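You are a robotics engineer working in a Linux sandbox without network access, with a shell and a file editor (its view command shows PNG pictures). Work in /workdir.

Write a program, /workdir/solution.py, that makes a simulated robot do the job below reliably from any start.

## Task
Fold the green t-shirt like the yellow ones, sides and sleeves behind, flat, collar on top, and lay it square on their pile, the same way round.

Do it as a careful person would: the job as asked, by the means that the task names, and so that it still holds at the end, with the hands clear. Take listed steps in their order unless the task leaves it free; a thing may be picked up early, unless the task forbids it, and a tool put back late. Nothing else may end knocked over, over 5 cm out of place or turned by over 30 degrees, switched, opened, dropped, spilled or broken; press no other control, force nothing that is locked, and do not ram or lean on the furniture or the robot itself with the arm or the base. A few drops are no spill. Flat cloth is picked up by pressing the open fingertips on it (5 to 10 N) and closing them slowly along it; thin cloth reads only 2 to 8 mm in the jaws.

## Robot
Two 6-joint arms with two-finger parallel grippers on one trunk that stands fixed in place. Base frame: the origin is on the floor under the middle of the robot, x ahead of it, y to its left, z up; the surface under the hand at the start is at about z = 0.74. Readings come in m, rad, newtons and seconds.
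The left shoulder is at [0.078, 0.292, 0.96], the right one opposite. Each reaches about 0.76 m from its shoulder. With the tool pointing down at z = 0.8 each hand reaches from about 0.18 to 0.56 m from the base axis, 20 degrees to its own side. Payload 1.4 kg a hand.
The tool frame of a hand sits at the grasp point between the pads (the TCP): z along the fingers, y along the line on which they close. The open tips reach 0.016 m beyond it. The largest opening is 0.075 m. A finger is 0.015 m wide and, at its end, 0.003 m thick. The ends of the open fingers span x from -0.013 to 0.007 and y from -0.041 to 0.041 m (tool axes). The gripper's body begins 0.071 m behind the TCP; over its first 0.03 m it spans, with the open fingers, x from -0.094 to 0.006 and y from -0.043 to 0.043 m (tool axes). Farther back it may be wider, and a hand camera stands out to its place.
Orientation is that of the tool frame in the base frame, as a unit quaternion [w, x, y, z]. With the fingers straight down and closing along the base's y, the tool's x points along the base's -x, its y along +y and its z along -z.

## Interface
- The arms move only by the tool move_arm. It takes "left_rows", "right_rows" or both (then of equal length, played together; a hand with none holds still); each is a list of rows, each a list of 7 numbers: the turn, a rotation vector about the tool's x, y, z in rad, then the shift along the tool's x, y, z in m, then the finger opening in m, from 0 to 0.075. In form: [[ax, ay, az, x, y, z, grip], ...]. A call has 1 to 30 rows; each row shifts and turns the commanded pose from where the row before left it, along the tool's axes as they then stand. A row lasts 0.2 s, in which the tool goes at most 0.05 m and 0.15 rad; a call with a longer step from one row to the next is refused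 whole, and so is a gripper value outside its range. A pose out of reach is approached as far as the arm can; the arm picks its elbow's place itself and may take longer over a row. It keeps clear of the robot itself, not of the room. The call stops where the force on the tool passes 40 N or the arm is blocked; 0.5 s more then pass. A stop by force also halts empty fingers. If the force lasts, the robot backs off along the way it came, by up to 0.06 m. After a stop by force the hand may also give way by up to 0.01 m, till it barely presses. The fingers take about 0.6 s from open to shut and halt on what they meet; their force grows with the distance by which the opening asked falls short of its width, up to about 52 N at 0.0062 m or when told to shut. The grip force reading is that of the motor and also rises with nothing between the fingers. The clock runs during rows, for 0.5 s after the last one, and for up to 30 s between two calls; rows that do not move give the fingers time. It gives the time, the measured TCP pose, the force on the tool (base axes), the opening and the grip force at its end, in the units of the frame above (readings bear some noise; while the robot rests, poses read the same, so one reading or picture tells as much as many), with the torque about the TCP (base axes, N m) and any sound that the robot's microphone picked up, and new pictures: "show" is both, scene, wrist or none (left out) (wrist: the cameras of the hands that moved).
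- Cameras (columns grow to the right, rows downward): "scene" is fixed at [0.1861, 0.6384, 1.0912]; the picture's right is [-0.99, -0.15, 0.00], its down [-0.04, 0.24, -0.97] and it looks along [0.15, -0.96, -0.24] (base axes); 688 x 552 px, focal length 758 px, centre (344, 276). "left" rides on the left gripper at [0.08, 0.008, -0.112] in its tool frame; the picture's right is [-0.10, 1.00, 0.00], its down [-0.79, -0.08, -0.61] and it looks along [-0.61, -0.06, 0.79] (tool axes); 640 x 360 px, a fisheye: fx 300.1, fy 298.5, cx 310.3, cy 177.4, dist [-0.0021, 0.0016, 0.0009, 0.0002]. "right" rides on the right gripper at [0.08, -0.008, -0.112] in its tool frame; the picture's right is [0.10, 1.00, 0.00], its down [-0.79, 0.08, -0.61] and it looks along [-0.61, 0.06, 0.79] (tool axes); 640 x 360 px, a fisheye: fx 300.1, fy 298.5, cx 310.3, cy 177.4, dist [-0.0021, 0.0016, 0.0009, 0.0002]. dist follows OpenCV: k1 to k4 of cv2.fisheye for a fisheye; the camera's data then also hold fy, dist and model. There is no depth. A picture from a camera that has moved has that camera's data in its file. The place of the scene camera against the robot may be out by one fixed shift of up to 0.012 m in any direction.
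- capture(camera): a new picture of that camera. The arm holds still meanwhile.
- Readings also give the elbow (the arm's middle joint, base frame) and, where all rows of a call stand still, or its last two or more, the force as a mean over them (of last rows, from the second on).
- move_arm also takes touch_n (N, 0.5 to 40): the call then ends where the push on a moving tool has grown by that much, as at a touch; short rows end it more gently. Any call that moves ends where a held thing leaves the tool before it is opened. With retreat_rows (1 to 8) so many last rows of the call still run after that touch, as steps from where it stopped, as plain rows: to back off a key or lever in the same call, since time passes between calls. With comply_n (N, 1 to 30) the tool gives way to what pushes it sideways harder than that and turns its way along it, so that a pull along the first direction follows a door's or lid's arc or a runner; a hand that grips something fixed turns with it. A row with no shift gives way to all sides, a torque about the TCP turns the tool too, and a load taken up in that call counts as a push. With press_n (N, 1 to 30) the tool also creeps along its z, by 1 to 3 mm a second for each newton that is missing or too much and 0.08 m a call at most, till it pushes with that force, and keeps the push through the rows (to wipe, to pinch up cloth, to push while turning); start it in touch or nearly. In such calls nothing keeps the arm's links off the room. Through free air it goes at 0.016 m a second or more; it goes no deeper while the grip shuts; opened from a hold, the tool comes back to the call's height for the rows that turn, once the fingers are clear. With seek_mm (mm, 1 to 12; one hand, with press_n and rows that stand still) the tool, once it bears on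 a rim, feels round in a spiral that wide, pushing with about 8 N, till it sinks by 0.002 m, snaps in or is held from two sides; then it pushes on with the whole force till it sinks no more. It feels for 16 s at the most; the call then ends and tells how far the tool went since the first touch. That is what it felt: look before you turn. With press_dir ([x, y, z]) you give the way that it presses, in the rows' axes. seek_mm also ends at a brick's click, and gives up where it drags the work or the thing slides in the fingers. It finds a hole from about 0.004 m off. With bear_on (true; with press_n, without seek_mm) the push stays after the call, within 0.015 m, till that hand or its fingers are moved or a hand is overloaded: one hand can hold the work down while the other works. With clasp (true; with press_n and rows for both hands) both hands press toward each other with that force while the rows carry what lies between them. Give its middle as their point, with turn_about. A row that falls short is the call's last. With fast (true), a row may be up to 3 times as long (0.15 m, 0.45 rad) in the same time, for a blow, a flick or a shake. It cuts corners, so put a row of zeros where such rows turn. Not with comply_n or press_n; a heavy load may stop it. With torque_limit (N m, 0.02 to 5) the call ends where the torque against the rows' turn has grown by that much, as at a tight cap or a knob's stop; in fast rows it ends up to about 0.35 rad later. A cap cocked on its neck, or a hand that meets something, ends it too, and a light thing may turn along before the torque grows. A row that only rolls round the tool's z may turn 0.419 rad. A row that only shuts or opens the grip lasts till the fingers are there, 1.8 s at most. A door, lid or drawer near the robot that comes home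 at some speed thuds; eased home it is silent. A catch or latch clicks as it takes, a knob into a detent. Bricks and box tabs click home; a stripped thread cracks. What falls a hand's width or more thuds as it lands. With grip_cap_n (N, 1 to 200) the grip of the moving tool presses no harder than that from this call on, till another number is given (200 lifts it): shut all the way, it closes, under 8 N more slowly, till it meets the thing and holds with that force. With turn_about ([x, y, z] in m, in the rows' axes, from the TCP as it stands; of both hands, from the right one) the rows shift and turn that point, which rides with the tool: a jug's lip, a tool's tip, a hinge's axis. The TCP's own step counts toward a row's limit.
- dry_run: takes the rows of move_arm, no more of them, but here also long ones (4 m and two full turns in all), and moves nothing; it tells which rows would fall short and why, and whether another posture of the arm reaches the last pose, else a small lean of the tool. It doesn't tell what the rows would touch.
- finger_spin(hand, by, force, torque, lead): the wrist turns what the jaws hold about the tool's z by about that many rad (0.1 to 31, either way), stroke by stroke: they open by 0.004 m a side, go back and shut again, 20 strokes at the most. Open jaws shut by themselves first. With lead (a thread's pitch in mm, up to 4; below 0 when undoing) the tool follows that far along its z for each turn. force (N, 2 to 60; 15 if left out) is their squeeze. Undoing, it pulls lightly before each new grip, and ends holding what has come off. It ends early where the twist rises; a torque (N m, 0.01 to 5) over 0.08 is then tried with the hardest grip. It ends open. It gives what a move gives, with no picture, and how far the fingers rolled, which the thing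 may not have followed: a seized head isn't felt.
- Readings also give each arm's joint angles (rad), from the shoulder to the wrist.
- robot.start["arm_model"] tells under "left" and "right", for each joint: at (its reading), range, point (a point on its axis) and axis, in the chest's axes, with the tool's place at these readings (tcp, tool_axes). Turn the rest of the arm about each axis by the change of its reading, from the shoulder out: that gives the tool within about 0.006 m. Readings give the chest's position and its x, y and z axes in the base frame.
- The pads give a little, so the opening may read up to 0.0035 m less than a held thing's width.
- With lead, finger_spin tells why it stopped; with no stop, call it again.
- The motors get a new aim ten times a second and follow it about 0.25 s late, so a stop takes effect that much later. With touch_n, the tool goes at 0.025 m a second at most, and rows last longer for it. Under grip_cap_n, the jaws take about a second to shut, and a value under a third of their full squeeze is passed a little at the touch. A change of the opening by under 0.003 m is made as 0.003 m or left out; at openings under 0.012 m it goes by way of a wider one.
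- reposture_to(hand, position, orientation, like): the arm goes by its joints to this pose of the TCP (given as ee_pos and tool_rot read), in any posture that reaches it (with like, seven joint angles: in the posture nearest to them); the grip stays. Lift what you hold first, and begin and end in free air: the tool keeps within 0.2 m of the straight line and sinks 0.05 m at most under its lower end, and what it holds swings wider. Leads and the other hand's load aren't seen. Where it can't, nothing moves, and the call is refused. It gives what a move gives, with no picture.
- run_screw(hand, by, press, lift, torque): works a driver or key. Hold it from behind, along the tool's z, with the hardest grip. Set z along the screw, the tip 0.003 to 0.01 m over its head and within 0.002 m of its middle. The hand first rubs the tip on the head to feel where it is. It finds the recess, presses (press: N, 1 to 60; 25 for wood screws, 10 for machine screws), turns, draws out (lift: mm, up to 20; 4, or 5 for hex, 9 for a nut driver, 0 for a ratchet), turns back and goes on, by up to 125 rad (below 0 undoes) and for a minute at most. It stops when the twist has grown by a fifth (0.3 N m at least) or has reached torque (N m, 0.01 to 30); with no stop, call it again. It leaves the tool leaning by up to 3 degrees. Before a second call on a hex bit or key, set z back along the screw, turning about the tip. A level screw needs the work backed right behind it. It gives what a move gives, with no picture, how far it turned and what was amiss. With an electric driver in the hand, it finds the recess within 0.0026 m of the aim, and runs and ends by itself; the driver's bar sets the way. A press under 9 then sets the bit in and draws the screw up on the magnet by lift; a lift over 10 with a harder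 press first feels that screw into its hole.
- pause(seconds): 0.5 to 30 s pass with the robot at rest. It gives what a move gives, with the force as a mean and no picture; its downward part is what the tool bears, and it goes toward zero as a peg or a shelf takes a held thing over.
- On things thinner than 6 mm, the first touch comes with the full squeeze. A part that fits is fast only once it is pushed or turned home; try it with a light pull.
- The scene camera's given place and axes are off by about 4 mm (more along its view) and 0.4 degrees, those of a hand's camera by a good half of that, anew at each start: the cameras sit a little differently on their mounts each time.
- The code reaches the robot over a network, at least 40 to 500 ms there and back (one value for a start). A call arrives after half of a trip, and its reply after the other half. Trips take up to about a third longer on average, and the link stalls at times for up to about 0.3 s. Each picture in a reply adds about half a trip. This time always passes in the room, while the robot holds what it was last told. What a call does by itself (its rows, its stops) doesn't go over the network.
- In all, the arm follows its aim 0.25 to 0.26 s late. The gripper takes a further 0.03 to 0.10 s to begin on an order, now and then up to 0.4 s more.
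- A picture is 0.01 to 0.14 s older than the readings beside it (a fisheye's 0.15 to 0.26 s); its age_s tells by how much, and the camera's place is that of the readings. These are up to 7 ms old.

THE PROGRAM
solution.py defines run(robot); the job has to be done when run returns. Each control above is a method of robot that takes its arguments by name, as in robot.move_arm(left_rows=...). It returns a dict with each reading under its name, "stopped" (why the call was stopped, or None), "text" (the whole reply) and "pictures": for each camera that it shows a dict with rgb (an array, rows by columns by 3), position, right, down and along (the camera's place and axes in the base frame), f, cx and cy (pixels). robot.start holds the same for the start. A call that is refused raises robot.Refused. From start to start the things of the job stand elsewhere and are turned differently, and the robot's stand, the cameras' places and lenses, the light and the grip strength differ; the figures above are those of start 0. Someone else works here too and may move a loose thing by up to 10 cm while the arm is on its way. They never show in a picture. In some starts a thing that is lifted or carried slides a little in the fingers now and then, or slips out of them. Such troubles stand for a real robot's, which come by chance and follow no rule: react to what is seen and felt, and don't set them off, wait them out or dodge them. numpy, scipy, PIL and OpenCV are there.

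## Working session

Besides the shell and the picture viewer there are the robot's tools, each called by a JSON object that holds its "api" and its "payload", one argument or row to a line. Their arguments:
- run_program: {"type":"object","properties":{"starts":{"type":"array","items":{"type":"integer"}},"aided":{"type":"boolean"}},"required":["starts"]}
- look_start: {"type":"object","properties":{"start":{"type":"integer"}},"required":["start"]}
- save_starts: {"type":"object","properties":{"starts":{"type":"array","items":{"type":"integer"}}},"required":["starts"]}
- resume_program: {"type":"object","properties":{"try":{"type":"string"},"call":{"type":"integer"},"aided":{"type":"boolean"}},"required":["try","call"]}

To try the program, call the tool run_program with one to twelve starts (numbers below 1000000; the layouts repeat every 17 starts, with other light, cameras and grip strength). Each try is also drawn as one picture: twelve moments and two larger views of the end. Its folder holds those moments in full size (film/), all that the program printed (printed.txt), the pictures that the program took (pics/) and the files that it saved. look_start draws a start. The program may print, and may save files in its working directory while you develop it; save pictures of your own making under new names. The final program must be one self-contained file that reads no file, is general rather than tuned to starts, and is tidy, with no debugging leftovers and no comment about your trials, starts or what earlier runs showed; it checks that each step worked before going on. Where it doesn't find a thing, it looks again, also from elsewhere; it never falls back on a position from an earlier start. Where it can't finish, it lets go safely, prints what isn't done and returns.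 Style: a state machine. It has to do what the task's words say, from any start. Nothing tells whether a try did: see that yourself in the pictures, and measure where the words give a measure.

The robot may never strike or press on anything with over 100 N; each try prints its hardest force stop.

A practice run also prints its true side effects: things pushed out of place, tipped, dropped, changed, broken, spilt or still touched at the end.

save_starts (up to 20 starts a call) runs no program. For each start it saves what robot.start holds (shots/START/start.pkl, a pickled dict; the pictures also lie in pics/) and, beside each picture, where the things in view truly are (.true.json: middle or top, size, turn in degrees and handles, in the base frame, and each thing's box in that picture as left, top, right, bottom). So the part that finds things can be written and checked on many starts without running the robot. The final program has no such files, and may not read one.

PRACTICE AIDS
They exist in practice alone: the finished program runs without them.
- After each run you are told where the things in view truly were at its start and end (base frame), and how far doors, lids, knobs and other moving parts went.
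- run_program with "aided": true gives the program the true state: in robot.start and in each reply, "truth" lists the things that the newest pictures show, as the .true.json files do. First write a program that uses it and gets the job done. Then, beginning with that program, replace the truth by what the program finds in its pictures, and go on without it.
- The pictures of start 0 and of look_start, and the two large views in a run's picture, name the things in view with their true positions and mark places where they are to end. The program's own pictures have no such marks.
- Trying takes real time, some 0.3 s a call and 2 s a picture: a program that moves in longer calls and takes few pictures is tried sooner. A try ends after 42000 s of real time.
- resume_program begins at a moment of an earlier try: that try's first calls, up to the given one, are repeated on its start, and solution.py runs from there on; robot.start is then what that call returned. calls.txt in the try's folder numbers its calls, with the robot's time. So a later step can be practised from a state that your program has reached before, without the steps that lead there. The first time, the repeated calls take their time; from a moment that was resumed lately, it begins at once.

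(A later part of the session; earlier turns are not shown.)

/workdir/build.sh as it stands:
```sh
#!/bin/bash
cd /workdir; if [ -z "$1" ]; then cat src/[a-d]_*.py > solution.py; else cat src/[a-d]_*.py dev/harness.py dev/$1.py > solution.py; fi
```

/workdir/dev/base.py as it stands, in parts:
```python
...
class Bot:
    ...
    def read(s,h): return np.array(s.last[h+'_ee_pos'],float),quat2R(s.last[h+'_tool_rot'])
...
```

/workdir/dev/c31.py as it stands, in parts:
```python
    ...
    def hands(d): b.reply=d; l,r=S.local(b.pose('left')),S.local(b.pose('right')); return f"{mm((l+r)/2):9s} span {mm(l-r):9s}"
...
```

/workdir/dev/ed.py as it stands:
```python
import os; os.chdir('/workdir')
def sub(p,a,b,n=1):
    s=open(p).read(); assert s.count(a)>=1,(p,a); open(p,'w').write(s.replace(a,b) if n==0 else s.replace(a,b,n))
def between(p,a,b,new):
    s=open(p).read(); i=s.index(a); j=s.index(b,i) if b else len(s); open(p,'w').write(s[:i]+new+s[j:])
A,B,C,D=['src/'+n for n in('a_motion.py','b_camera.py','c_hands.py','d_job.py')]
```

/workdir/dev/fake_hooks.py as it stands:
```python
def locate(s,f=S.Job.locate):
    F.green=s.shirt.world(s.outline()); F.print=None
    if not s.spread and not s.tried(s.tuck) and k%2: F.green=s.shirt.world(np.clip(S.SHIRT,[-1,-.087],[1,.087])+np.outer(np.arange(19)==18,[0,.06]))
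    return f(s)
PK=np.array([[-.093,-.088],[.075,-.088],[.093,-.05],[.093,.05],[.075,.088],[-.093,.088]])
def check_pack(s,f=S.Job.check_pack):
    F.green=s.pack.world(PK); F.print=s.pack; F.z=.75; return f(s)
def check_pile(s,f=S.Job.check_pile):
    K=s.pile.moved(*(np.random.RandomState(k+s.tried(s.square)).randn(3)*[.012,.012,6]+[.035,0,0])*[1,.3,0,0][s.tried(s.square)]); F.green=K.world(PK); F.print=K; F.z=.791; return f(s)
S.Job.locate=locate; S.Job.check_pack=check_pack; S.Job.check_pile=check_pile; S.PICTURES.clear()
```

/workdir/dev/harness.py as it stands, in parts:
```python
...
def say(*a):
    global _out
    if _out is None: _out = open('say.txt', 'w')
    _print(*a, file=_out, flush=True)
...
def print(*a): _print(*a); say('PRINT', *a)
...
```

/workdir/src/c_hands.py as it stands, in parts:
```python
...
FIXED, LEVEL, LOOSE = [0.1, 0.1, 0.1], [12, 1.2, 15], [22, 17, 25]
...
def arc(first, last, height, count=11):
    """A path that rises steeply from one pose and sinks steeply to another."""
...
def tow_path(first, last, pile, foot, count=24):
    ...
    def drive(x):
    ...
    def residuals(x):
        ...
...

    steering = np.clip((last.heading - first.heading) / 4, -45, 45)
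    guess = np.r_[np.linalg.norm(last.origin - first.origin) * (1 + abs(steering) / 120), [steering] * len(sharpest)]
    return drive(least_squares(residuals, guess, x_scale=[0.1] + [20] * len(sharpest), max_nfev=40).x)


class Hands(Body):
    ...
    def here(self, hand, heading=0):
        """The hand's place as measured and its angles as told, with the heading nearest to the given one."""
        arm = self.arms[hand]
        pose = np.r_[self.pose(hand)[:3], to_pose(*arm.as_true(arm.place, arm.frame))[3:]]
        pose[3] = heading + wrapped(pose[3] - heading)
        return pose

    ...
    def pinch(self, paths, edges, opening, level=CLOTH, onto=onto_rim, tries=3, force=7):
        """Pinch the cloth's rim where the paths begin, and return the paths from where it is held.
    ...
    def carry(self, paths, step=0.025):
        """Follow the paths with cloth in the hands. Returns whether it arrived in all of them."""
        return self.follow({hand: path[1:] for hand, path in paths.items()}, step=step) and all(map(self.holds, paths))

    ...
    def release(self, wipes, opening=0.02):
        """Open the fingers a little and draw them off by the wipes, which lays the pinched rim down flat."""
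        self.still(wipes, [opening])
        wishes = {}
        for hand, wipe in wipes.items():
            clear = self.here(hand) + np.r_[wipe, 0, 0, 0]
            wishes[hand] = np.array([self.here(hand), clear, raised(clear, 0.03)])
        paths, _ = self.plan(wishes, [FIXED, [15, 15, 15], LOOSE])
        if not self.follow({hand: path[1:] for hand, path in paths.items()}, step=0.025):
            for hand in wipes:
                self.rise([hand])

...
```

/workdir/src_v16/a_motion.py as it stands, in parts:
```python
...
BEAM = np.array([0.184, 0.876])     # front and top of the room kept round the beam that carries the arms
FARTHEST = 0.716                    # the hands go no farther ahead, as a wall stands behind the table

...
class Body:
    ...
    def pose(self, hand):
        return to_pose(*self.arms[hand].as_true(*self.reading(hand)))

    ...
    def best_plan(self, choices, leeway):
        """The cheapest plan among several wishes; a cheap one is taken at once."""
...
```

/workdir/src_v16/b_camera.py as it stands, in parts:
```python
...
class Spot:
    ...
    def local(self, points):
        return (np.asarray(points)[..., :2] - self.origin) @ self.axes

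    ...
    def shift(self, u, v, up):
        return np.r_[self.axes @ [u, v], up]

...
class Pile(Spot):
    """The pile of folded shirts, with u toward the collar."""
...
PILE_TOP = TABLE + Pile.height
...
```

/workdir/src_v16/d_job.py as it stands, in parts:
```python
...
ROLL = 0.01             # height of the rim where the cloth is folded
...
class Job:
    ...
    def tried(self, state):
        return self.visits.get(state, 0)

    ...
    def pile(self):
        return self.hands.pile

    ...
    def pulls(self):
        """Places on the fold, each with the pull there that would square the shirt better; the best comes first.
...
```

```bash
cd /workdir && python - <<'EOF'
exec(open('dev/ed.py').read())
between(C,'''    def residuals(x):
        places, headings, _ = drive(x)''','''    steering = np.clip(''','''    def residuals(x):
        places, headings, lifts = drive(x)
        missed = (pile.local(places[-1]) - pile.local(last.origin)) / [0.004, 0.0005]
        too_far = np.linalg.norm(places - foot, axis=1) - reach
        outer_corner = places[:, 0] - np.sqrt(0.18 ** 2 - (lifts - 0.02) ** 2) * np.cos(np.radians(headings - 48))
        past_pile = ((pile.local(places) - [0.11, 0.1]) * [1, -1]).min(1)
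        excess = np.r_[too_far / 0.01, (outer_corner - FARTHEST) / 0.015, past_pile / 0.015, (abs(x[1:]) - sharpest) / 5]
        return np.r_[missed, (headings[-1] - last.heading) / 1.6, np.maximum(excess, 0),
                     x[0] / 0.2, x[1:] / 48, np.diff(x[1:]) / 20]

''')
EOF
cd dev; python c38.py
```

```text
0 [ 69 -47 -53 -54 -52 -34 -15 -13] reach 0.561 x 0.57 corner 0.624 0.1 tail 0.517 end [-0.  0.] 0.6
1 [ 79 -50 -52 -52 -45 -25  -8 -10] reach 0.557 x 0.569 corner 0.635 0.02 tail 0.506 end [0. 0.] 0.4
2 [ 75 -52 -54 -53 -44 -24 -12 -13] reach 0.552 x 0.562 corner 0.628 0.05 tail 0.507 end [-0.001  0.   ] 0.5
3 [ 74 -49 -46 -40 -34 -26 -24 -15] reach 0.579 x 0.625 corner 0.696 0.11 tail 0.606 end [-0.001  0.   ] 0.9
4 [ 70 -52 -56 -58 -56 -36  -5  -4] reach 0.55 x 0.552 corner 0.602 0.06 tail 0.484 end [0. 0.] 0.4
5 [ 71 -52 -53 -53 -48 -22  -5  -8] reach 0.553 x 0.563 corner 0.623 0.08 tail 0.509 end [-0.  0.] 0.4
6 [ 81 -48 -51 -50 -43 -29 -17 -13] reach 0.563 x 0.579 corner 0.65 0.03 tail 0.523 end [-0.  0.] 0.7
7 [ 59 -56 -61 -63 -58 -35  -9  -3] reach 0.537 x 0.529 corner 0.568 0.11 tail 0.471 end [-0.001 -0.   ] 0.2
8 [ 81 -42 -45 -46 -42 -31 -20 -14] reach 0.589 x 0.614 corner 0.686 0.06 tail 0.564 end [-0.  0.] 0.8
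9 [ 53 -56 -62 -63 -57 -41 -22 -12] reach 0.535 x 0.527 corner 0.566 0.14 tail 0.48 end [-0. -0.] 0.1
10 [ 73 -41 -44 -43 -46 -43 -35 -18] reach 0.612 x 0.631 corner 0.689 0.12 tail 0.595 end [-0.002  0.   ] 1.5
11 [ 90 -51 -46 -34 -29 -32 -34 -18] reach 0.573 x 0.625 corner 0.718 0.04 tail 0.592 end [-0.002  0.   ] 1.3
12 [ 79 -29 -53 -58 -56 -41   2   1] reach 0.592 x 0.592 corner 0.645 0.02 tail 0.519 end [0. 0.] 0.4
13 [ 72 -51 -52 -47 -38 -24 -18 -14] reach 0.557 x 0.581 corner 0.652 0.09 tail 0.551 end [-0.001  0.   ] 0.7
14 [ 83 -52 -49 -32 -18 -26 -41 -27] reach 0.597 x 0.655 corner 0.731 0.11 tail 0.647 end [-0.004 -0.   ] 2.7
15 [ 67 -54 -59 -60 -55 -24   2   3] reach 0.542 x 0.54 corner 0.588 0.09 tail 0.472 end [-0.001  0.   ] 0.4
16 [ 82 -50 -46 -36 -27 -23 -30 -17] reach 0.58 x 0.638 corner 0.722 0.1 tail 0.623 end [-0.001  0.   ] 1.3
```

```bash
cd /workdir && python - <<'EOF'
exec(open('dev/ed.py').read())
sub(C,'[0.004, 0.0005]','[0.007, 0.0015]'); sub(C,'max_nfev=40','max_nfev=60')
sub(C,'''        too_far = np.linalg.norm(places - foot, axis=1) - reach
''','''        too_far, too_sharp = np.linalg.norm(places - foot, axis=1) - reach, abs(x[1:]) - sharpest
''')
sub(C,'(abs(x[1:]) - sharpest) / 5]','too_sharp / 5]')
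sub(A,'# the hands go no farther ahead, as a wall stands behind the table','# hands and cloth go no farther ahead, as a wall stands behind the table')
EOF
cd dev; time python c38.py; cd ..; ./build.sh e17; awk 'length>120{print FILENAME": "FNR}' src/*.py; OMP_NUM_THREADS=1 python dev/fake.py 14 11 | grep -v ^Done; grep -E "square|RES.*cor" runs/022_start{10227,10350}/say.txt | uniq | cut -d/ -f2- | cut -c1-170
```

```text
0 [ 69 -47 -53 -54 -52 -34 -15 -13] reach 0.561 x 0.57 corner 0.624 0.1 tail 0.517 end [-0.  0.] 0.6
1 [ 79 -51 -52 -52 -45 -25  -8 -10] reach 0.557 x 0.569 corner 0.635 0.02 tail 0.506 end [0. 0.] 0.4
2 [ 75 -52 -54 -53 -44 -24 -12 -13] reach 0.552 x 0.562 corner 0.628 0.05 tail 0.507 end [-0.002  0.   ] 0.4
3 [ 74 -48 -46 -41 -34 -26 -23 -14] reach 0.579 x 0.624 corner 0.695 0.12 tail 0.605 end [-0.003  0.   ] 0.8
4 [ 70 -52 -56 -58 -56 -36  -5  -4] reach 0.55 x 0.552 corner 0.602 0.06 tail 0.484 end [0. 0.] 0.4
5 [ 71 -52 -53 -53 -48 -22  -5  -7] reach 0.553 x 0.563 corner 0.623 0.09 tail 0.509 end [-0.  0.] 0.4
6 [ 81 -48 -51 -50 -43 -29 -17 -13] reach 0.563 x 0.579 corner 0.65 0.03 tail 0.523 end [-0.001  0.   ] 0.7
7 [ 59 -55 -61 -63 -58 -35  -9  -2] reach 0.537 x 0.529 corner 0.569 0.11 tail 0.471 end [-0.002 -0.   ] 0.1
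8 [ 81 -42 -45 -46 -43 -31 -20 -14] reach 0.589 x 0.613 corner 0.686 0.06 tail 0.564 end [-0.001  0.   ] 0.8
9 [ 53 -56 -62 -63 -57 -41 -22 -12] reach 0.535 x 0.527 corner 0.566 0.14 tail 0.48 end [-0.001 -0.   ] 0.1
10 [ 73 -41 -44 -44 -47 -43 -35 -18] reach 0.612 x 0.63 corner 0.687 0.1 tail 0.593 end [-0.005  0.   ] 1.3
11 [ 90 -51 -46 -35 -29 -32 -33 -18] reach 0.574 x 0.625 corner 0.717 0.04 tail 0.592 end [-0.006  0.   ] 1.2
12 [ 79 -30 -53 -58 -56 -41   1   0] reach 0.591 x 0.591 corner 0.644 0.02 tail 0.518 end [0.001 0.   ] 0.5
13 [ 72 -51 -52 -47 -38 -24 -18 -14] reach 0.557 x 0.581 corner 0.652 0.09 tail 0.551 end [-0.002  0.   ] 0.7
14 [ 83 -52 -49 -32 -19 -28 -41 -26] reach 0.595 x 0.654 corner 0.73 0.11 tail 0.644 end [-0.011 -0.   ] 2.2
15 [ 67 -54 -59 -60 -55 -24   2   3] reach 0.542 x 0.54 corner 0.588 0.09 tail 0.473 end [-0.002  0.   ] 0.4
16 [ 82 -50 -46 -36 -27 -24 -30 -16] reach 0.581 x 0.638 corner 0.722 0.1 tail 0.622 end [-0.004  0.   ] 1.2
14 14 t=141 cpu=9 {'tow': 0.71} ['PRINT Done: the folded shirt l'] 
11 11 t=156 cpu=9 {'tow': 0.693} ['PRINT Done: the folded shirt l'] 
022_start10227/say.txt:  RES check_shirt1.views <0.266,0.024,-1.0> 0.749 cor [[-6,-148,2],[301,-228,3],[295,232,2],[-2,149,2],[377,4,2]]
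022_start10227/say.txt:  RES check_shirt2.views <0.261,0.024,-0.5> 0.77 cor [[-17,125,2],[-7,-102,4],[373,-78,4],[285,218,2],[371,-10,2]]
022_start10227/say.txt:  RES check_strip1.views <0.249,0.001,1.9> 0.773 cor [[-6,86,8],[-8,-73,4],[375,-62,4],[367,94,6],[374,7,2]]
022_start10227/say.txt:  RES check_pack1.views <0.328,0.003,182.4> 0.774 cor [[103,-91,11],[100,68,-1],[-80,80,15],[-78,-101,9],[99,-4,-16]]
022_start10227/say.txt:  RES check_pile1.views <0.418,-0.289,-20.0> 0.818 cor [[-39,-81,57],[131,-92,42],[126,83,31],[-52,92,50],[121,4,18]]
022_start10227/say.txt:76 square1.pinch.hover.go n=13 t=145.5 rt=3018 | r [374,-270,831,-105,-1,1] d[-11,-2,0] F[0,0,0] w=53.0/0
022_start10227/say.txt:77 square1.pinch.views n=1 t=146.3 rt=3022 | r [377,-271,831,-108,-1,1] d[-2,-2,0] F[0,0,2] w=53.0/0
022_start10227/say.txt:78 square1.pinch.press n=3 t=147.7 rt=3039 | r [378,-269,794,-110,-1,0] d[-4,-1,0] F[-1,0,0] w=37.1/0
022_start10227/say.txt:79 square1.pinch.press.still n=5 t=149.3 rt=3099 | r [380,-268,782,-110,0,0] d[-3,-1,-11] F[-2,-2,14] w=36.8/0
022_start10227/say.txt:80 square1.pinch.still n=1 t=150.4 rt=3143 | r [389,-268,783,-111,1,-1] d[6,-1,4] F[-1,-2,12] w=3.4/51
022_start10227/say.txt:81 square1.carry n=5 t=152.0 rt=3193 | r [345,-255,802,-110,10,-1] d[-7,2,-2] F[1,-1,-1] w=3.2/51
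022_start10227/say.txt:82 square1.catch_up n=1 t=153.0 rt=3214 | r [355,-259,805,-111,11,-1] d[-4,1,-1] F[-2,1,0] w=3.2/51
022_start10227/say.txt:83 square1.release.still n=1 t=154.0 rt=3234 | r [356,-258,806,-111,11,-1] d[-3,2,0] F[-2,0,0] w=35.4/0
022_start10227/say.txt:84 square1.release n=4 t=155.5 rt=3254 | r [322,-244,848,-108,12,-3] d[4,0,0] F[0,1,0] w=35.4/0
022_start10227/say.txt:  RES check_pile2.views <0.418,-0.289,-20.0> 0.816 cor [[-81,-82,46],[93,-81,58],[77,94,60],[-104,82,49],[94,17,42]]
022_start10227/say.txt:89 square2.pinch.hover.go n=12 t=164.8 rt=3273 | r [316,-320,833,-101,-2,1] d[-9,-4,2] F[0,0,1] w=53.0/0
022_start10227/say.txt:90 square2.pinch.views n=1 t=165.6 rt=3275 | r [320,-320,833,-103,-1,1] d[-1,-2,1] F[0,0,1] w=53.0/0
022_start10227/say.txt:91 square2.pinch.press n=3 t=166.9 rt=3286 | r [324,-318,795,-106,-1,1] d[-3,-2,1] F[0,0,1] w=37.1/0
022_start10227/say.txt:92 square2.pinch.press.still n=5 t=168.6 rt=3323 | r [326,-318,787,-106,0,0] d[-2,-2,-7] F[-2,-1,11] w=36.9/0
022_start10227/say.txt:93 square2.pinch.still n=1 t=169.6 rt=3347 | r [335,-320,787,-107,2,0] d[7,-3,4] F[0,-1,9] w=5.7/51
022_start10227/say.txt:94 square2.carry n=3 t=170.9 rt=3382 | r [316,-310,804,-106,10,0] d[-8,2,0] F[1,-1,0] w=5.6/51
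022_start10227/say.txt:95 square2.catch_up n=1 t=171.8 rt=3405 | r [328,-312,805,-106,11,0] d[-4,1,0] F[-2,1,0] w=5.6/51
022_start10227/say.txt:96 square2.release.still n=1 t=172.8 rt=3424 | r [331,-313,806,-106,11,0] d[-1,0,1] F[-2,0,0] w=34.6/0
022_start10227/say.txt:97 square2.release n=3 t=174.1 rt=3443 | r [300,-304,849,-106,13,-1] d[6,-2,2] F[0,0,-1] w=34.6/0
022_start10227/say.txt:  RES check_pile3.views <0.418,-0.289,-20.0> 0.813 cor [[-104,-78,47],[66,-99,53],[75,78,59],[-105,93,47],[80,-2,42]]
022_start10227/say.txt:PRINT Done: the folded shirt lies square on the pile. It measures 19.9 by 19.5 cm; its edges are up to 1.9 cm off the pile's.
022_start10350/say.txt:  RES check_shirt1.views <0.250,0.008,-1.0> 0.748 cor [[-2,-150,2],[304,-232,2],[307,224,2],[1,151,3],[382,-2,2]]
022_start10350/say.txt:  RES check_shirt2.views <0.243,0.011,-2.4> 0.772 cor [[-6,137,2],[-1,-89,3],[381,-72,6],[297,224,2],[380,-4,2]]
022_start10350/say.txt:  RES check_strip1.views <0.238,0.001,-0.8> 0.788 cor [[-4,87,8],[-5,-70,3],[377,-58,4],[390,61,3],[376,10,2]]
022_start10350/say.txt:  RES check_pack1.views <0.314,-0.001,179.4> 0.779 cor [[116,-49,10],[97,71,15],[-84,80,22],[-80,-98,22],[100,-1,2]]
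022_start10350/say.txt:  RES check_pile1.views <0.488,-0.454,-24.0> 0.816 cor [[-55,-71,64],[128,-74,52],[136,65,44],[-42,93,57],[126,-6,28]]
022_start10350/say.txt:70 square1.pinch.hover.go n=12 t=134.2 rt=2522 | r [451,-410,830,-112,-2,1] d[-10,3,-1] F[0,1,1] w=52.7/0
022_start10350/say.txt:71 square1.pinch.views n=1 t=134.9 rt=2525 | r [454,-410,829,-114,-1,1] d[-2,1,0] F[-1,0,1] w=52.7/0
022_start10350/say.txt:72 square1.pinch.press n=3 t=136.2 rt=2549 | r [460,-411,792,-117,-1,0] d[-4,2,0] F[-1,0,2] w=36.7/0
022_start10350/say.txt:73 square1.pinch.press.still n=5 t=137.8 rt=2620 | r [460,-410,787,-117,-1,-1] d[-3,3,-6] F[-2,0,9] w=36.7/0
022_start10350/say.txt:74 square1.pinch.still n=1 t=138.8 rt=2669 | r [469,-413,786,-117,1,-1] d[5,0,4] F[0,0,7] w=0.0/45
022_start10350/say.txt:75 square1.pinch.rise n=2 t=139.8 rt=2706 | r [472,-411,821,-117,0,-1] d[3,2,-3] F[0,0,-2] w=0.0/45
022_start10350/say.txt:76 square1.pinch.still n=1 t=140.8 rt=2721 | r [469,-410,821,-117,-1,-1] d[0,2,-3] F[0,0,-1] w=45.2/0
022_start10350/say.txt:77 square1.pinch.views n=1 t=141.6 rt=2724 | r [469,-410,822,-117,-1,-1] d[0,2,-3] F[0,0,-1] w=45.2/0
022_start10350/say.txt:78 square1.pinch.press n=3 t=142.8 rt=2748 | r [462,-411,793,-117,-1,0] d[-2,3,1] F[1,0,1] w=45.2/0
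022_start10350/say.txt:79 square1.pinch.press.still n=5 t=144.4 rt=2820 | r [463,-410,787,-117,-1,-1] d[-2,4,-6] F[-2,-1,9] w=45.2/0
022_start10350/say.txt:80 square1.pinch.still n=1 t=145.4 rt=2952 | r [473,-413,786,-117,1,-1] d[7,1,4] F[1,-2,8] w=3.7/59
022_start10350/say.txt:81 square1.carry n=5 t=147.0 rt=3087 | r [418,-394,800,-117,10,-1] d[-7,4,-3] F[2,-2,0] w=3.7/59
022_start10350/say.txt:82 square1.catch_up n=1 t=147.9 rt=3117 | r [429,-401,806,-117,12,-1] d[-3,2,-1] F[-2,2,0] w=3.7/59
022_start10350/say.txt:83 square1.release.still n=1 t=148.9 rt=3142 | r [429,-401,806,-117,12,-1] d[-3,2,-1] F[-1,1,1] w=34.7/0
022_start10350/say.txt:84 square1.release n=3 t=150.1 rt=3164 | r [397,-381,844,-117,13,-1] d[3,2,-1] F[0,0,-1] w=34.7/0
022_start10350/say.txt:  RES check_pile2.views <0.488,-0.454,-24.0> 0.817 cor [[-99,-78,56],[65,-76,45],[72,78,65],[-104,84,56],[77,10,42]]
022_start10350/say.txt:PRINT Done: the folded shirt lies square on the pile. It measures 18.2 by 19.6 cm; its edges are up to 1.9 cm off the pile's.
real	0m1.552s
user	0m1.516s
sys	0m0.098s
```

```bash
cd /workdir; python - <<'EOF'
import re,glob,numpy as np
for r in sorted(glob.glob('runs/02[12]_*'),key=lambda r:int(r.split('start')[1])%17):
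    T=open(r+'/say.txt').read(); out=[]
    h=np.radians(float(re.findall(r'RES check_pile1.views <.*,(.*)>',T)[0])); u=np.array([np.cos(h),np.sin(h),0]); v=np.array([-u[1],u[0],0])
    for k in (1,2):
        g=lambda t:[(np.array(eval(a))[:3],np.array(eval(b))) for a,b in re.findall(rf'square{k}\.{t} n.*\| r (\S+) d(\S+)',T)]
        if not g('carry'): continue
        p,c=g('pinch.still')[-1],g('carry')[-1]; e=g('catch_up') or [c]
        out.append('pull u%4.0f v%4.0f  lag u%4.0f v%4.0f z%4.0f  catch u%4.0f v%4.0f'%((c[0]-p[0])@u,(c[0]-p[0])@v,c[1]@u,c[1]@v,c[0][2],(e[0][0]-c[0])@u,(e[0][0]-c[0])@v))
    print('%2d'%(int(r.split('start')[1])%17),r[-5:],' | '.join(out))
EOF
```

```text
 1 t9215 pull u -38 v  -1  lag u  -3 v   2 z 804  catch u   0 v   0
 3 10373 pull u -35 v  -0  lag u  -5 v   4 z 799  catch u  13 v -11
 4 t9303 pull u -37 v  -3  lag u  -2 v   0 z 802  catch u   0 v   0
 6 t9237 pull u -36 v   4  lag u  -3 v   1 z 804  catch u   4 v  -0
 7 t9255 pull u -29 v   1  lag u  -4 v   1 z 805  catch u   5 v  -1
 8 10395 pull u -27 v  -2  lag u  -5 v   0 z 804  catch u   7 v  -1 | pull u  -8 v  -2  lag u  -5 v  -1 z 803  catch u   6 v  -0
 8 t9290 pull u -34 v   6  lag u  -5 v  -1 z 803  catch u   8 v  -2
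 9 t9206 pull u -41 v -12  lag u  -6 v   0 z 800  catch u  15 v  -3
10 10278 pull u -36 v -14  lag u  -6 v  -1 z 803  catch u  11 v   3
10 10210 pull u -39 v  -3  lag u  -9 v   0 z 802  catch u  15 v  -1
10 t9190 pull u -44 v   4  lag u  -7 v  -2 z 803  catch u  11 v   4 | pull u -18 v   4  lag u  -7 v  -1 z 803  catch u  13 v   4
10 10244 pull u -40 v  -7  lag u  -8 v  -2 z 802  catch u  13 v   3
10 t9343 pull u -45 v  -6  lag u -11 v  -1 z 800  catch u  22 v   2
10 10227 pull u -46 v  -3  lag u  -7 v  -1 z 802  catch u  11 v  -0 | pull u -21 v   3  lag u  -8 v  -1 z 804  catch u  12 v   2
10 10261 pull u -33 v   7  lag u  -7 v  -2 z 802  catch u  12 v   5
11 10313 pull u -42 v  -1  lag u  -7 v   1 z 803  catch u   9 v  -1
11 10296 pull u -37 v  -5  lag u  -4 v   4 z 803  catch u   7 v  -3
12 t9277 pull u -38 v  -6  lag u  -2 v   0 z 804  catch u   0 v   0 | pull u -11 v   3  lag u  -3 v   3 z 804  catch u   5 v  -4
13 t9380 pull u -43 v  -1  lag u  -7 v   3 z 797  catch u  12 v  -8 | pull u -14 v  -6  lag u  -8 v   3 z 800  catch u  13 v  -6
14 10333 pull u -41 v  -3  lag u  -8 v  -0 z 799  catch u  14 v  -0
14 10350 pull u -58 v  -5  lag u  -8 v   1 z 800  catch u  13 v  -2
14 t9330 pull u -52 v  -3  lag u  -7 v   3 z 799  catch u  13 v  -3
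15 t9365 pull u -38 v   3  lag u  -5 v   2 z 800  catch u   6 v  -5
16 10369 pull u -32 v   1  lag u  -6 v   2 z 799  catch u  14 v  -7
```

```bash
cd /workdir && python - <<'EOF'
exec(open('dev/ed.py').read())
between(D,'''        hands = self.hands
        for edge, pull in self.pulls():''','''            hands.release({"right": edge.shift(0.04''','''        hands = self.hands
        overrun = 0.008 if self.tried(self.square) == 1 else 0.012
        for edge, pull in self.pulls():
            choices = []
            for side in (1, -1):
                first = edge.pose(-0.013, 0, Pile.height + 0.008, 90 * side)
                last = first + np.r_[pull - overrun * edge.axes[:, 0], 0.017, 0, 12 * side, 0]
                choices.append({"right": arc(first, last, 0.008, 5)})
            try:
                path = hands.best_plan(choices, [LEVEL, [5, 15, 15]])["right"]
            except Failed:
                continue
            (aim,) = hands.pinch({"right": path[:1]}, {"right": edge}, 0.039, PILE_TOP + ROLL, onto_fold)["right"]
            hands.carry({"right": path + aim - path[0]}, 0.012)
''')
EOF
./build.sh e17; awk 'length>120{print FILENAME": "FNR}' src/*.py; OMP_NUM_THREADS=1 python dev/fake.py 14 12 ; rm -rf src_v17; cp -r src src_v17; python -c "
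for k,l in zip(range(612,624),[14]*5+[11,11,16,9,7,12,13]): print(17*k+l,end=', ')"
```

```text
Done: the folded shirt lies square on the pile. It measures 17.9 by 18.8 cm; its edges are up to 1.5 cm off the pile's.
14 14 t=140 cpu=9 {'tow': 0.71} ['PRINT Done: the folded shirt l'] 
Done: the folded shirt lies square on the pile. It measures 17.9 by 18.9 cm; its edges are up to 1.3 cm off the pile's.
12 12 t=139 cpu=8 {} ['PRINT Done: the folded shirt l'] square1.release:inf
10418, 10435, 10452, 10469, 10486, 10500, 10517, 10539, 10549, 10564, 10586, 10604, 
```

```bash
cd /workdir && python - <<'EOF'
exec(open('dev/ed.py').read())
sub(C,'''            clear = self.here(hand) + np.r_[wipe, 0, 0, 0]
''','''            clear = self.here(hand) + np.r_[wipe, 0, 0, 0]
            clear[0] = max(clear[0], BEAM[0] + 0.013)
''')
EOF
./build.sh e17; OMP_NUM_THREADS=1 python dev/fake.py 12 6; grep square /tmp/fake/start12/say.txt | tail -5; rm -rf src_v17; cp -r src src_v17
```

```text
Done: the folded shirt lies square on the pile. It measures 17.9 by 18.9 cm; its edges are up to 1.3 cm off the pile's.
12 12 t=139 cpu=9 {} ['PRINT Done: the folded shirt l'] square1.release:15.3
Done: the folded shirt lies square on the pile. It measures 17.8 by 18.8 cm; its edges are up to 0.6 cm off the pile's.
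6 6 t=156 cpu=10 {} ['PRINT Done: the folded shirt l'] 
75 square1.carry n=4 t=127.0 rt=8 | r [230,-385,810,-76,12,0] d[0,0,4] F[0,0,7] w=4.0/30
76 square1.release.still n=1 t=128.0 rt=8 | r [230,-385,810,-76,12,0] d[0,0,4] F[0,0,7] w=35.0/0
  COST square1.release 15.3
77 square1.release n=6 t=130.0 rt=8 | r [197,-395,856,-79,39,11] d[0,0,4] F[0,0,7] w=35.0/0
PRINT Done: the folded shirt lies square on the pile. It measures 17.9 by 18.9 cm; its edges are up to 1.3 cm off the pile's.
```

{"api": "run_program", "payload": {
  "starts": [10418,10435,10452,10469,10486,10500,10517,10539,10549,10564,10586,10604],
  "aided": true
}}

```text
start 10418: the program ran to its end; ended at 172 s after 100 calls; force stops 1, the hardest at 40 N; side effects: none; picture: runs/023_start10418/film.png
truly, at the start (base frame, m): green t-shirt middle [0.423, 0.011, 0.742], its own corners (two of the hem, then the upper outer ends) [[0.19, -0.091, 0.742], [0.256, 0.203, 0.742], [0.572, 0.214, 0.743], [0.471, -0.236, 0.743]], the middle of its top edge [0.598, -0.028, 0.742], 100% lying open; folded yellow t-shirt middle [0.488, -0.454, 0.77], turned -114.0 degrees; folded yellow t-shirt middle [0.49, -0.452, 0.75], turned -116.0 degrees
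truly, at the end (base frame, m): green t-shirt middle [0.482, -0.456, 0.795], its own corners (two of the hem, then the upper outer ends) [[0.549, -0.504, 0.79], [0.536, -0.52, 0.791], [0.496, -0.491, 0.788], [0.515, -0.455, 0.789]], the middle of its top edge [0.571, -0.495, 0.786], 27% lying open; folded yellow t-shirt middle [0.488, -0.454, 0.77], turned -114.0 degrees; folded yellow t-shirt middle [0.49, -0.452, 0.75], turned -116.0 degrees
Done: the folded shirt lies square on the pile. It measures 19.5 by 19.6 cm; its edges are up to 1.3 cm off the pile's.

start 10435: the program ran to its end; ended at 189 s after 82 calls; force stops 0; side effects: none; picture: runs/023_start10435/film.png
truly, at the start (base frame, m): green t-shirt middle [0.423, 0.011, 0.742], its own corners (two of the hem, then the upper outer ends) [[0.19, -0.091, 0.742], [0.256, 0.203, 0.742], [0.572, 0.214, 0.743], [0.471, -0.236, 0.743]], the middle of its top edge [0.598, -0.028, 0.742], 100% lying open; folded yellow t-shirt middle [0.488, -0.454, 0.77], turned -114.0 degrees; folded yellow t-shirt middle [0.49, -0.452, 0.75], turned -116.0 degrees
truly, at the end (base frame, m): green t-shirt middle [0.476, -0.45, 0.793], its own corners (two of the hem, then the upper outer ends) [[0.549, -0.479, 0.79], [0.534, -0.506, 0.79], [0.481, -0.468, 0.785], [0.469, -0.445, 0.802]], the middle of its top edge [0.562, -0.499, 0.782], 29% lying open; folded yellow t-shirt middle [0.488, -0.454, 0.77], turned -114.0 degrees; folded yellow t-shirt middle [0.49, -0.452, 0.75], turned -116.0 degrees
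Done: the folded shirt lies square on the pile. It measures 17.9 by 19.5 cm; its edges are up to 1.0 cm off the pile's.

start 10452: the program ran to its end; ended at 179 s after 111 calls; force stops 0; side effects: none; picture: runs/023_start10452/film.png
truly, at the start (base frame, m): green t-shirt middle [0.423, 0.011, 0.742], its own corners (two of the hem, then the upper outer ends) [[0.19, -0.091, 0.742], [0.256, 0.203, 0.742], [0.572, 0.214, 0.743], [0.471, -0.236, 0.743]], the middle of its top edge [0.598, -0.028, 0.742], 100% lying open; folded yellow t-shirt middle [0.488, -0.454, 0.77], turned -114.0 degrees; folded yellow t-shirt middle [0.49, -0.452, 0.75], turned -116.0 degrees
truly, at the end (base frame, m): green t-shirt middle [0.466, 0.009, 0.748], its own corners (two of the hem, then the upper outer ends) [[0.283, -0.029, 0.752], [0.28, 0.021, 0.763], [0.546, -0.029, 0.766], [0.546, 0.05, 0.755]], the middle of its top edge [0.642, 0.034, 0.742], 50% lying open; folded yellow t-shirt middle [0.488, -0.454, 0.77], turned -114.0 degrees; folded yellow t-shirt middle [0.49, -0.452, 0.75], turned -116.0 degrees
fold_half: the fingers got no hold of the cloth
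fold_half: the fingers got no hold of the cloth
fold_half: the fingers got no hold of the cloth
fold_half: the fingers got no hold of the cloth
Not done: the shirt is not folded and square on the pile; the step 'fold_half' did not work.

start 10469: the program ran to its end; ended at 202 s after 88 calls; force stops 0; side effects: none; picture: runs/023_start10469/film.png
truly, at the start (base frame, m): green t-shirt middle [0.423, 0.011, 0.742], its own corners (two of the hem, then the upper outer ends) [[0.19, -0.091, 0.742], [0.256, 0.203, 0.742], [0.572, 0.214, 0.743], [0.471, -0.236, 0.743]], the middle of its top edge [0.598, -0.028, 0.742], 100% lying open; folded yellow t-shirt middle [0.488, -0.454, 0.77], turned -114.0 degrees; folded yellow t-shirt middle [0.49, -0.452, 0.75], turned -116.0 degrees
truly, at the end (base frame, m): green t-shirt middle [0.482, -0.451, 0.792], its own corners (two of the hem, then the upper outer ends) [[0.559, -0.465, 0.79], [0.543, -0.489, 0.79], [0.519, -0.443, 0.789], [0.496, -0.497, 0.795]], the middle of its top edge [0.566, -0.5, 0.782], 29% lying open; folded yellow t-shirt middle [0.488, -0.454, 0.77], turned -114.0 degrees; folded yellow t-shirt middle [0.49, -0.452, 0.75], turned -116.0 degrees
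Done: the folded shirt lies square on the pile. It measures 17.3 by 19.4 cm; its edges are up to 1.3 cm off the pile's.

start 10486: the program ran to its end; ended at 177 s after 88 calls; force stops 0; side effects: none; picture: runs/023_start10486/film.png
truly, at the start (base frame, m): green t-shirt middle [0.423, 0.011, 0.742], its own corners (two of the hem, then the upper outer ends) [[0.19, -0.091, 0.742], [0.255, 0.203, 0.742], [0.571, 0.214, 0.743], [0.471, -0.236, 0.743]], the middle of its top edge [0.598, -0.028, 0.742], 100% lying open; folded yellow t-shirt middle [0.488, -0.454, 0.77], turned -114.0 degrees; folded yellow t-shirt middle [0.491, -0.452, 0.75], turned -116.0 degrees
truly, at the end (base frame, m): green t-shirt middle [0.484, -0.45, 0.792], its own corners (two of the hem, then the upper outer ends) [[0.56, -0.464, 0.79], [0.539, -0.492, 0.789], [0.519, -0.432, 0.79], [0.516, -0.482, 0.793]], the middle of its top edge [0.576, -0.489, 0.782], 29% lying open; folded yellow t-shirt middle [0.488, -0.454, 0.77], turned -114.0 degrees; folded yellow t-shirt middle [0.491, -0.452, 0.75], turned -116.0 degrees
Done: the folded shirt lies square on the pile. It measures 19.0 by 19.9 cm; its edges are up to 0.9 cm off the pile's.

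start 10500: the program ran to its end; ended at 174 s after 88 calls; force stops 0; side effects: none; picture: runs/023_start10500/film.png
truly, at the start (base frame, m): green t-shirt middle [0.474, -0.097, 0.742], its own corners (two of the hem, then the upper outer ends) [[0.296, -0.279, 0.742], [0.247, 0.018, 0.742], [0.536, 0.146, 0.743], [0.611, -0.308, 0.743]], the middle of its top edge [0.651, -0.068, 0.742], 100% lying open; folded yellow t-shirt middle [0.362, -0.458, 0.77], turned -125.0 degrees; folded yellow t-shirt middle [0.363, -0.454, 0.75], turned -128.0 degrees
truly, at the end (base frame, m): green t-shirt middle [0.349, -0.453, 0.793], its own corners (two of the hem, then the upper outer ends) [[0.436, -0.48, 0.791], [0.399, -0.519, 0.79], [0.354, -0.49, 0.789], [0.329, -0.431, 0.786]], the middle of its top edge [0.43, -0.512, 0.787], 29% lying open; folded yellow t-shirt middle [0.362, -0.458, 0.77], turned -125.0 degrees; folded yellow t-shirt middle [0.363, -0.454, 0.75], turned -128.0 degrees
Done: the folded shirt lies square on the pile. It measures 19.0 by 19.4 cm; its edges are up to 1.4 cm off the pile's.

start 10517: the program ran to its end; ended at 170 s after 94 calls; force stops 0; side effects: none; picture: runs/023_start10517/film.png
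truly, at the start (base frame, m): green t-shirt middle [0.474, -0.097, 0.742], its own corners (two of the hem, then the upper outer ends) [[0.296, -0.279, 0.742], [0.247, 0.018, 0.742], [0.536, 0.146, 0.743], [0.611, -0.308, 0.743]], the middle of its top edge [0.651, -0.068, 0.742], 100% lying open; folded yellow t-shirt middle [0.362, -0.458, 0.77], turned -125.0 degrees; folded yellow t-shirt middle [0.363, -0.454, 0.75], turned -128.0 degrees
truly, at the end (base frame, m): green t-shirt middle [0.353, -0.447, 0.793], its own corners (two of the hem, then the upper outer ends) [[0.436, -0.472, 0.79], [0.403, -0.506, 0.79], [0.382, -0.47, 0.786], [0.349, -0.465, 0.793]], the middle of its top edge [0.429, -0.507, 0.782], 28% lying open; folded yellow t-shirt middle [0.362, -0.458, 0.77], turned -125.0 degrees; folded yellow t-shirt middle [0.363, -0.454, 0.75], turned -128.0 degrees
Done: the folded shirt lies square on the pile. It measures 17.9 by 19.1 cm; its edges are up to 1.0 cm off the pile's.

start 10539: the program ran to its end; ended at 186 s after 82 calls; force stops 0; side effects: none; picture: runs/023_start10539/film.png
truly, at the start (base frame, m): green t-shirt middle [0.512, -0.011, 0.742], its own corners (two of the hem, then the upper outer ends) [[0.324, -0.182, 0.742], [0.292, 0.118, 0.742], [0.588, 0.229, 0.743], [0.636, -0.229, 0.743]], the middle of its top edge [0.691, 0.008, 0.742], 100% lying open; folded yellow t-shirt middle [0.476, -0.484, 0.77], turned -94.0 degrees; folded yellow t-shirt middle [0.481, -0.48, 0.75], turned -97.0 degrees
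truly, at the end (base frame, m): green t-shirt middle [0.467, -0.476, 0.794], its own corners (two of the hem, then the upper outer ends) [[0.531, -0.464, 0.789], [0.539, -0.499, 0.79], [0.469, -0.47, 0.792], [0.471, -0.434, 0.793]], the middle of its top edge [0.574, -0.487, 0.782], 31% lying open; folded yellow t-shirt middle [0.476, -0.484, 0.77], turned -94.0 degrees; folded yellow t-shirt middle [0.481, -0.48, 0.75], turned -97.0 degrees
Done: the folded shirt lies square on the pile. It measures 19.6 by 19.6 cm; its edges are up to 1.7 cm off the pile's.

start 10549: the program ran to its end; ended at 148 s after 82 calls; force stops 0; side effects: none; picture: runs/023_start10549/film.png
truly, at the start (base frame, m): green t-shirt middle [0.528, 0.131, 0.742], its own corners (two of the hem, then the upper outer ends) [[0.356, -0.057, 0.742], [0.297, 0.239, 0.742], [0.582, 0.377, 0.743], [0.672, -0.075, 0.743]], the middle of its top edge [0.704, 0.167, 0.742], 100% lying open; folded yellow t-shirt middle [0.39, -0.283, 0.77], turned -69.0 degrees; folded yellow t-shirt middle [0.392, -0.273, 0.75], turned -72.0 degrees
truly, at the end (base frame, m): green t-shirt middle [0.376, -0.287, 0.794], its own corners (two of the hem, then the upper outer ends) [[0.443, -0.253, 0.791], [0.453, -0.29, 0.791], [0.407, -0.264, 0.798], [0.359, -0.274, 0.803]], the middle of its top edge [0.473, -0.26, 0.782], 30% lying open; folded yellow t-shirt middle [0.39, -0.283, 0.77], turned -70.0 degrees; folded yellow t-shirt middle [0.392, -0.273, 0.75], turned -72.0 degrees
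Done: the folded shirt lies square on the pile. It measures 18.8 by 18.6 cm; its edges are up to 1.6 cm off the pile's.

start 10564: the program ran to its end; ended at 191 s after 96 calls; force stops 0; side effects: none; picture: runs/023_start10564/film.png
truly, at the start (base frame, m): green t-shirt middle [0.439, 0.062, 0.742], its own corners (two of the hem, then the upper outer ends) [[0.318, -0.161, 0.742], [0.19, 0.111, 0.742], [0.433, 0.313, 0.743], [0.629, -0.104, 0.743]], the middle of its top edge [0.602, 0.138, 0.742], 100% lying open; folded yellow t-shirt middle [0.379, -0.352, 0.77], turned -63.0 degrees; folded yellow t-shirt middle [0.381, -0.344, 0.75], turned -65.0 degrees
truly, at the end (base frame, m): green t-shirt middle [0.372, -0.351, 0.794], its own corners (two of the hem, then the upper outer ends) [[0.443, -0.293, 0.79], [0.448, -0.353, 0.792], [0.401, -0.373, 0.794], [0.369, -0.341, 0.785]], the middle of its top edge [0.461, -0.307, 0.786], 29% lying open; folded yellow t-shirt middle [0.379, -0.352, 0.77], turned -63.0 degrees; folded yellow t-shirt middle [0.381, -0.344, 0.75], turned -65.0 degrees
Done: the folded shirt lies square on the pile. It measures 19.2 by 19.0 cm; its edges are up to 1.2 cm off the pile's.

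start 10586: the program ran to its end; ended at 155 s after 83 calls; force stops 0; side effects: none; picture: runs/023_start10586/film.png
truly, at the start (base frame, m): green t-shirt middle [0.449, -0.06, 0.742], its own corners (two of the hem, then the upper outer ends) [[0.257, -0.227, 0.742], [0.232, 0.073, 0.742], [0.53, 0.178, 0.743], [0.569, -0.281, 0.743]], the middle of its top edge [0.628, -0.045, 0.742], 100% lying open; folded yellow t-shirt middle [0.306, -0.401, 0.77], turned -78.0 degrees; folded yellow t-shirt middle [0.31, -0.392, 0.75], turned -80.0 degrees
truly, at the end (base frame, m): green t-shirt middle [0.299, -0.4, 0.794], its own corners (two of the hem, then the upper outer ends) [[0.365, -0.372, 0.793], [0.371, -0.418, 0.795], [0.31, -0.373, 0.787], [0.296, -0.421, 0.797]], the middle of its top edge [0.401, -0.395, 0.782], 27% lying open; folded yellow t-shirt middle [0.306, -0.401, 0.77], turned -78.0 degrees; folded yellow t-shirt middle [0.31, -0.392, 0.75], turned -80.0 degrees
Done: the folded shirt lies square on the pile. It measures 17.2 by 19.1 cm; its edges are up to 1.0 cm off the pile's.

start 10604: the program ran to its end; ended at 153 s after 82 calls; force stops 0; side effects: none; picture: runs/023_start10604/film.png
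truly, at the start (base frame, m): green t-shirt middle [0.501, -0.027, 0.742], its own corners (two of the hem, then the upper outer ends) [[0.343, -0.227, 0.742], [0.263, 0.064, 0.742], [0.536, 0.222, 0.743], [0.66, -0.222, 0.743]], the middle of its top edge [0.674, 0.021, 0.742], 100% lying open; folded yellow t-shirt middle [0.437, -0.449, 0.77], turned -77.0 degrees; folded yellow t-shirt middle [0.441, -0.439, 0.75], turned -79.0 degrees
truly, at the end (base frame, m): green t-shirt middle [0.434, -0.445, 0.795], its own corners (two of the hem, then the upper outer ends) [[0.511, -0.414, 0.796], [0.508, -0.449, 0.79], [0.462, -0.403, 0.793], [0.424, -0.463, 0.792]], the middle of its top edge [0.531, -0.424, 0.781], 27% lying open; folded yellow t-shirt middle [0.437, -0.449, 0.77], turned -77.0 degrees; folded yellow t-shirt middle [0.441, -0.439, 0.75], turned -79.0 degrees
Done: the folded shirt lies square on the pile. It measures 17.6 by 19.2 cm; its edges are up to 1.7 cm off the pile's.
```

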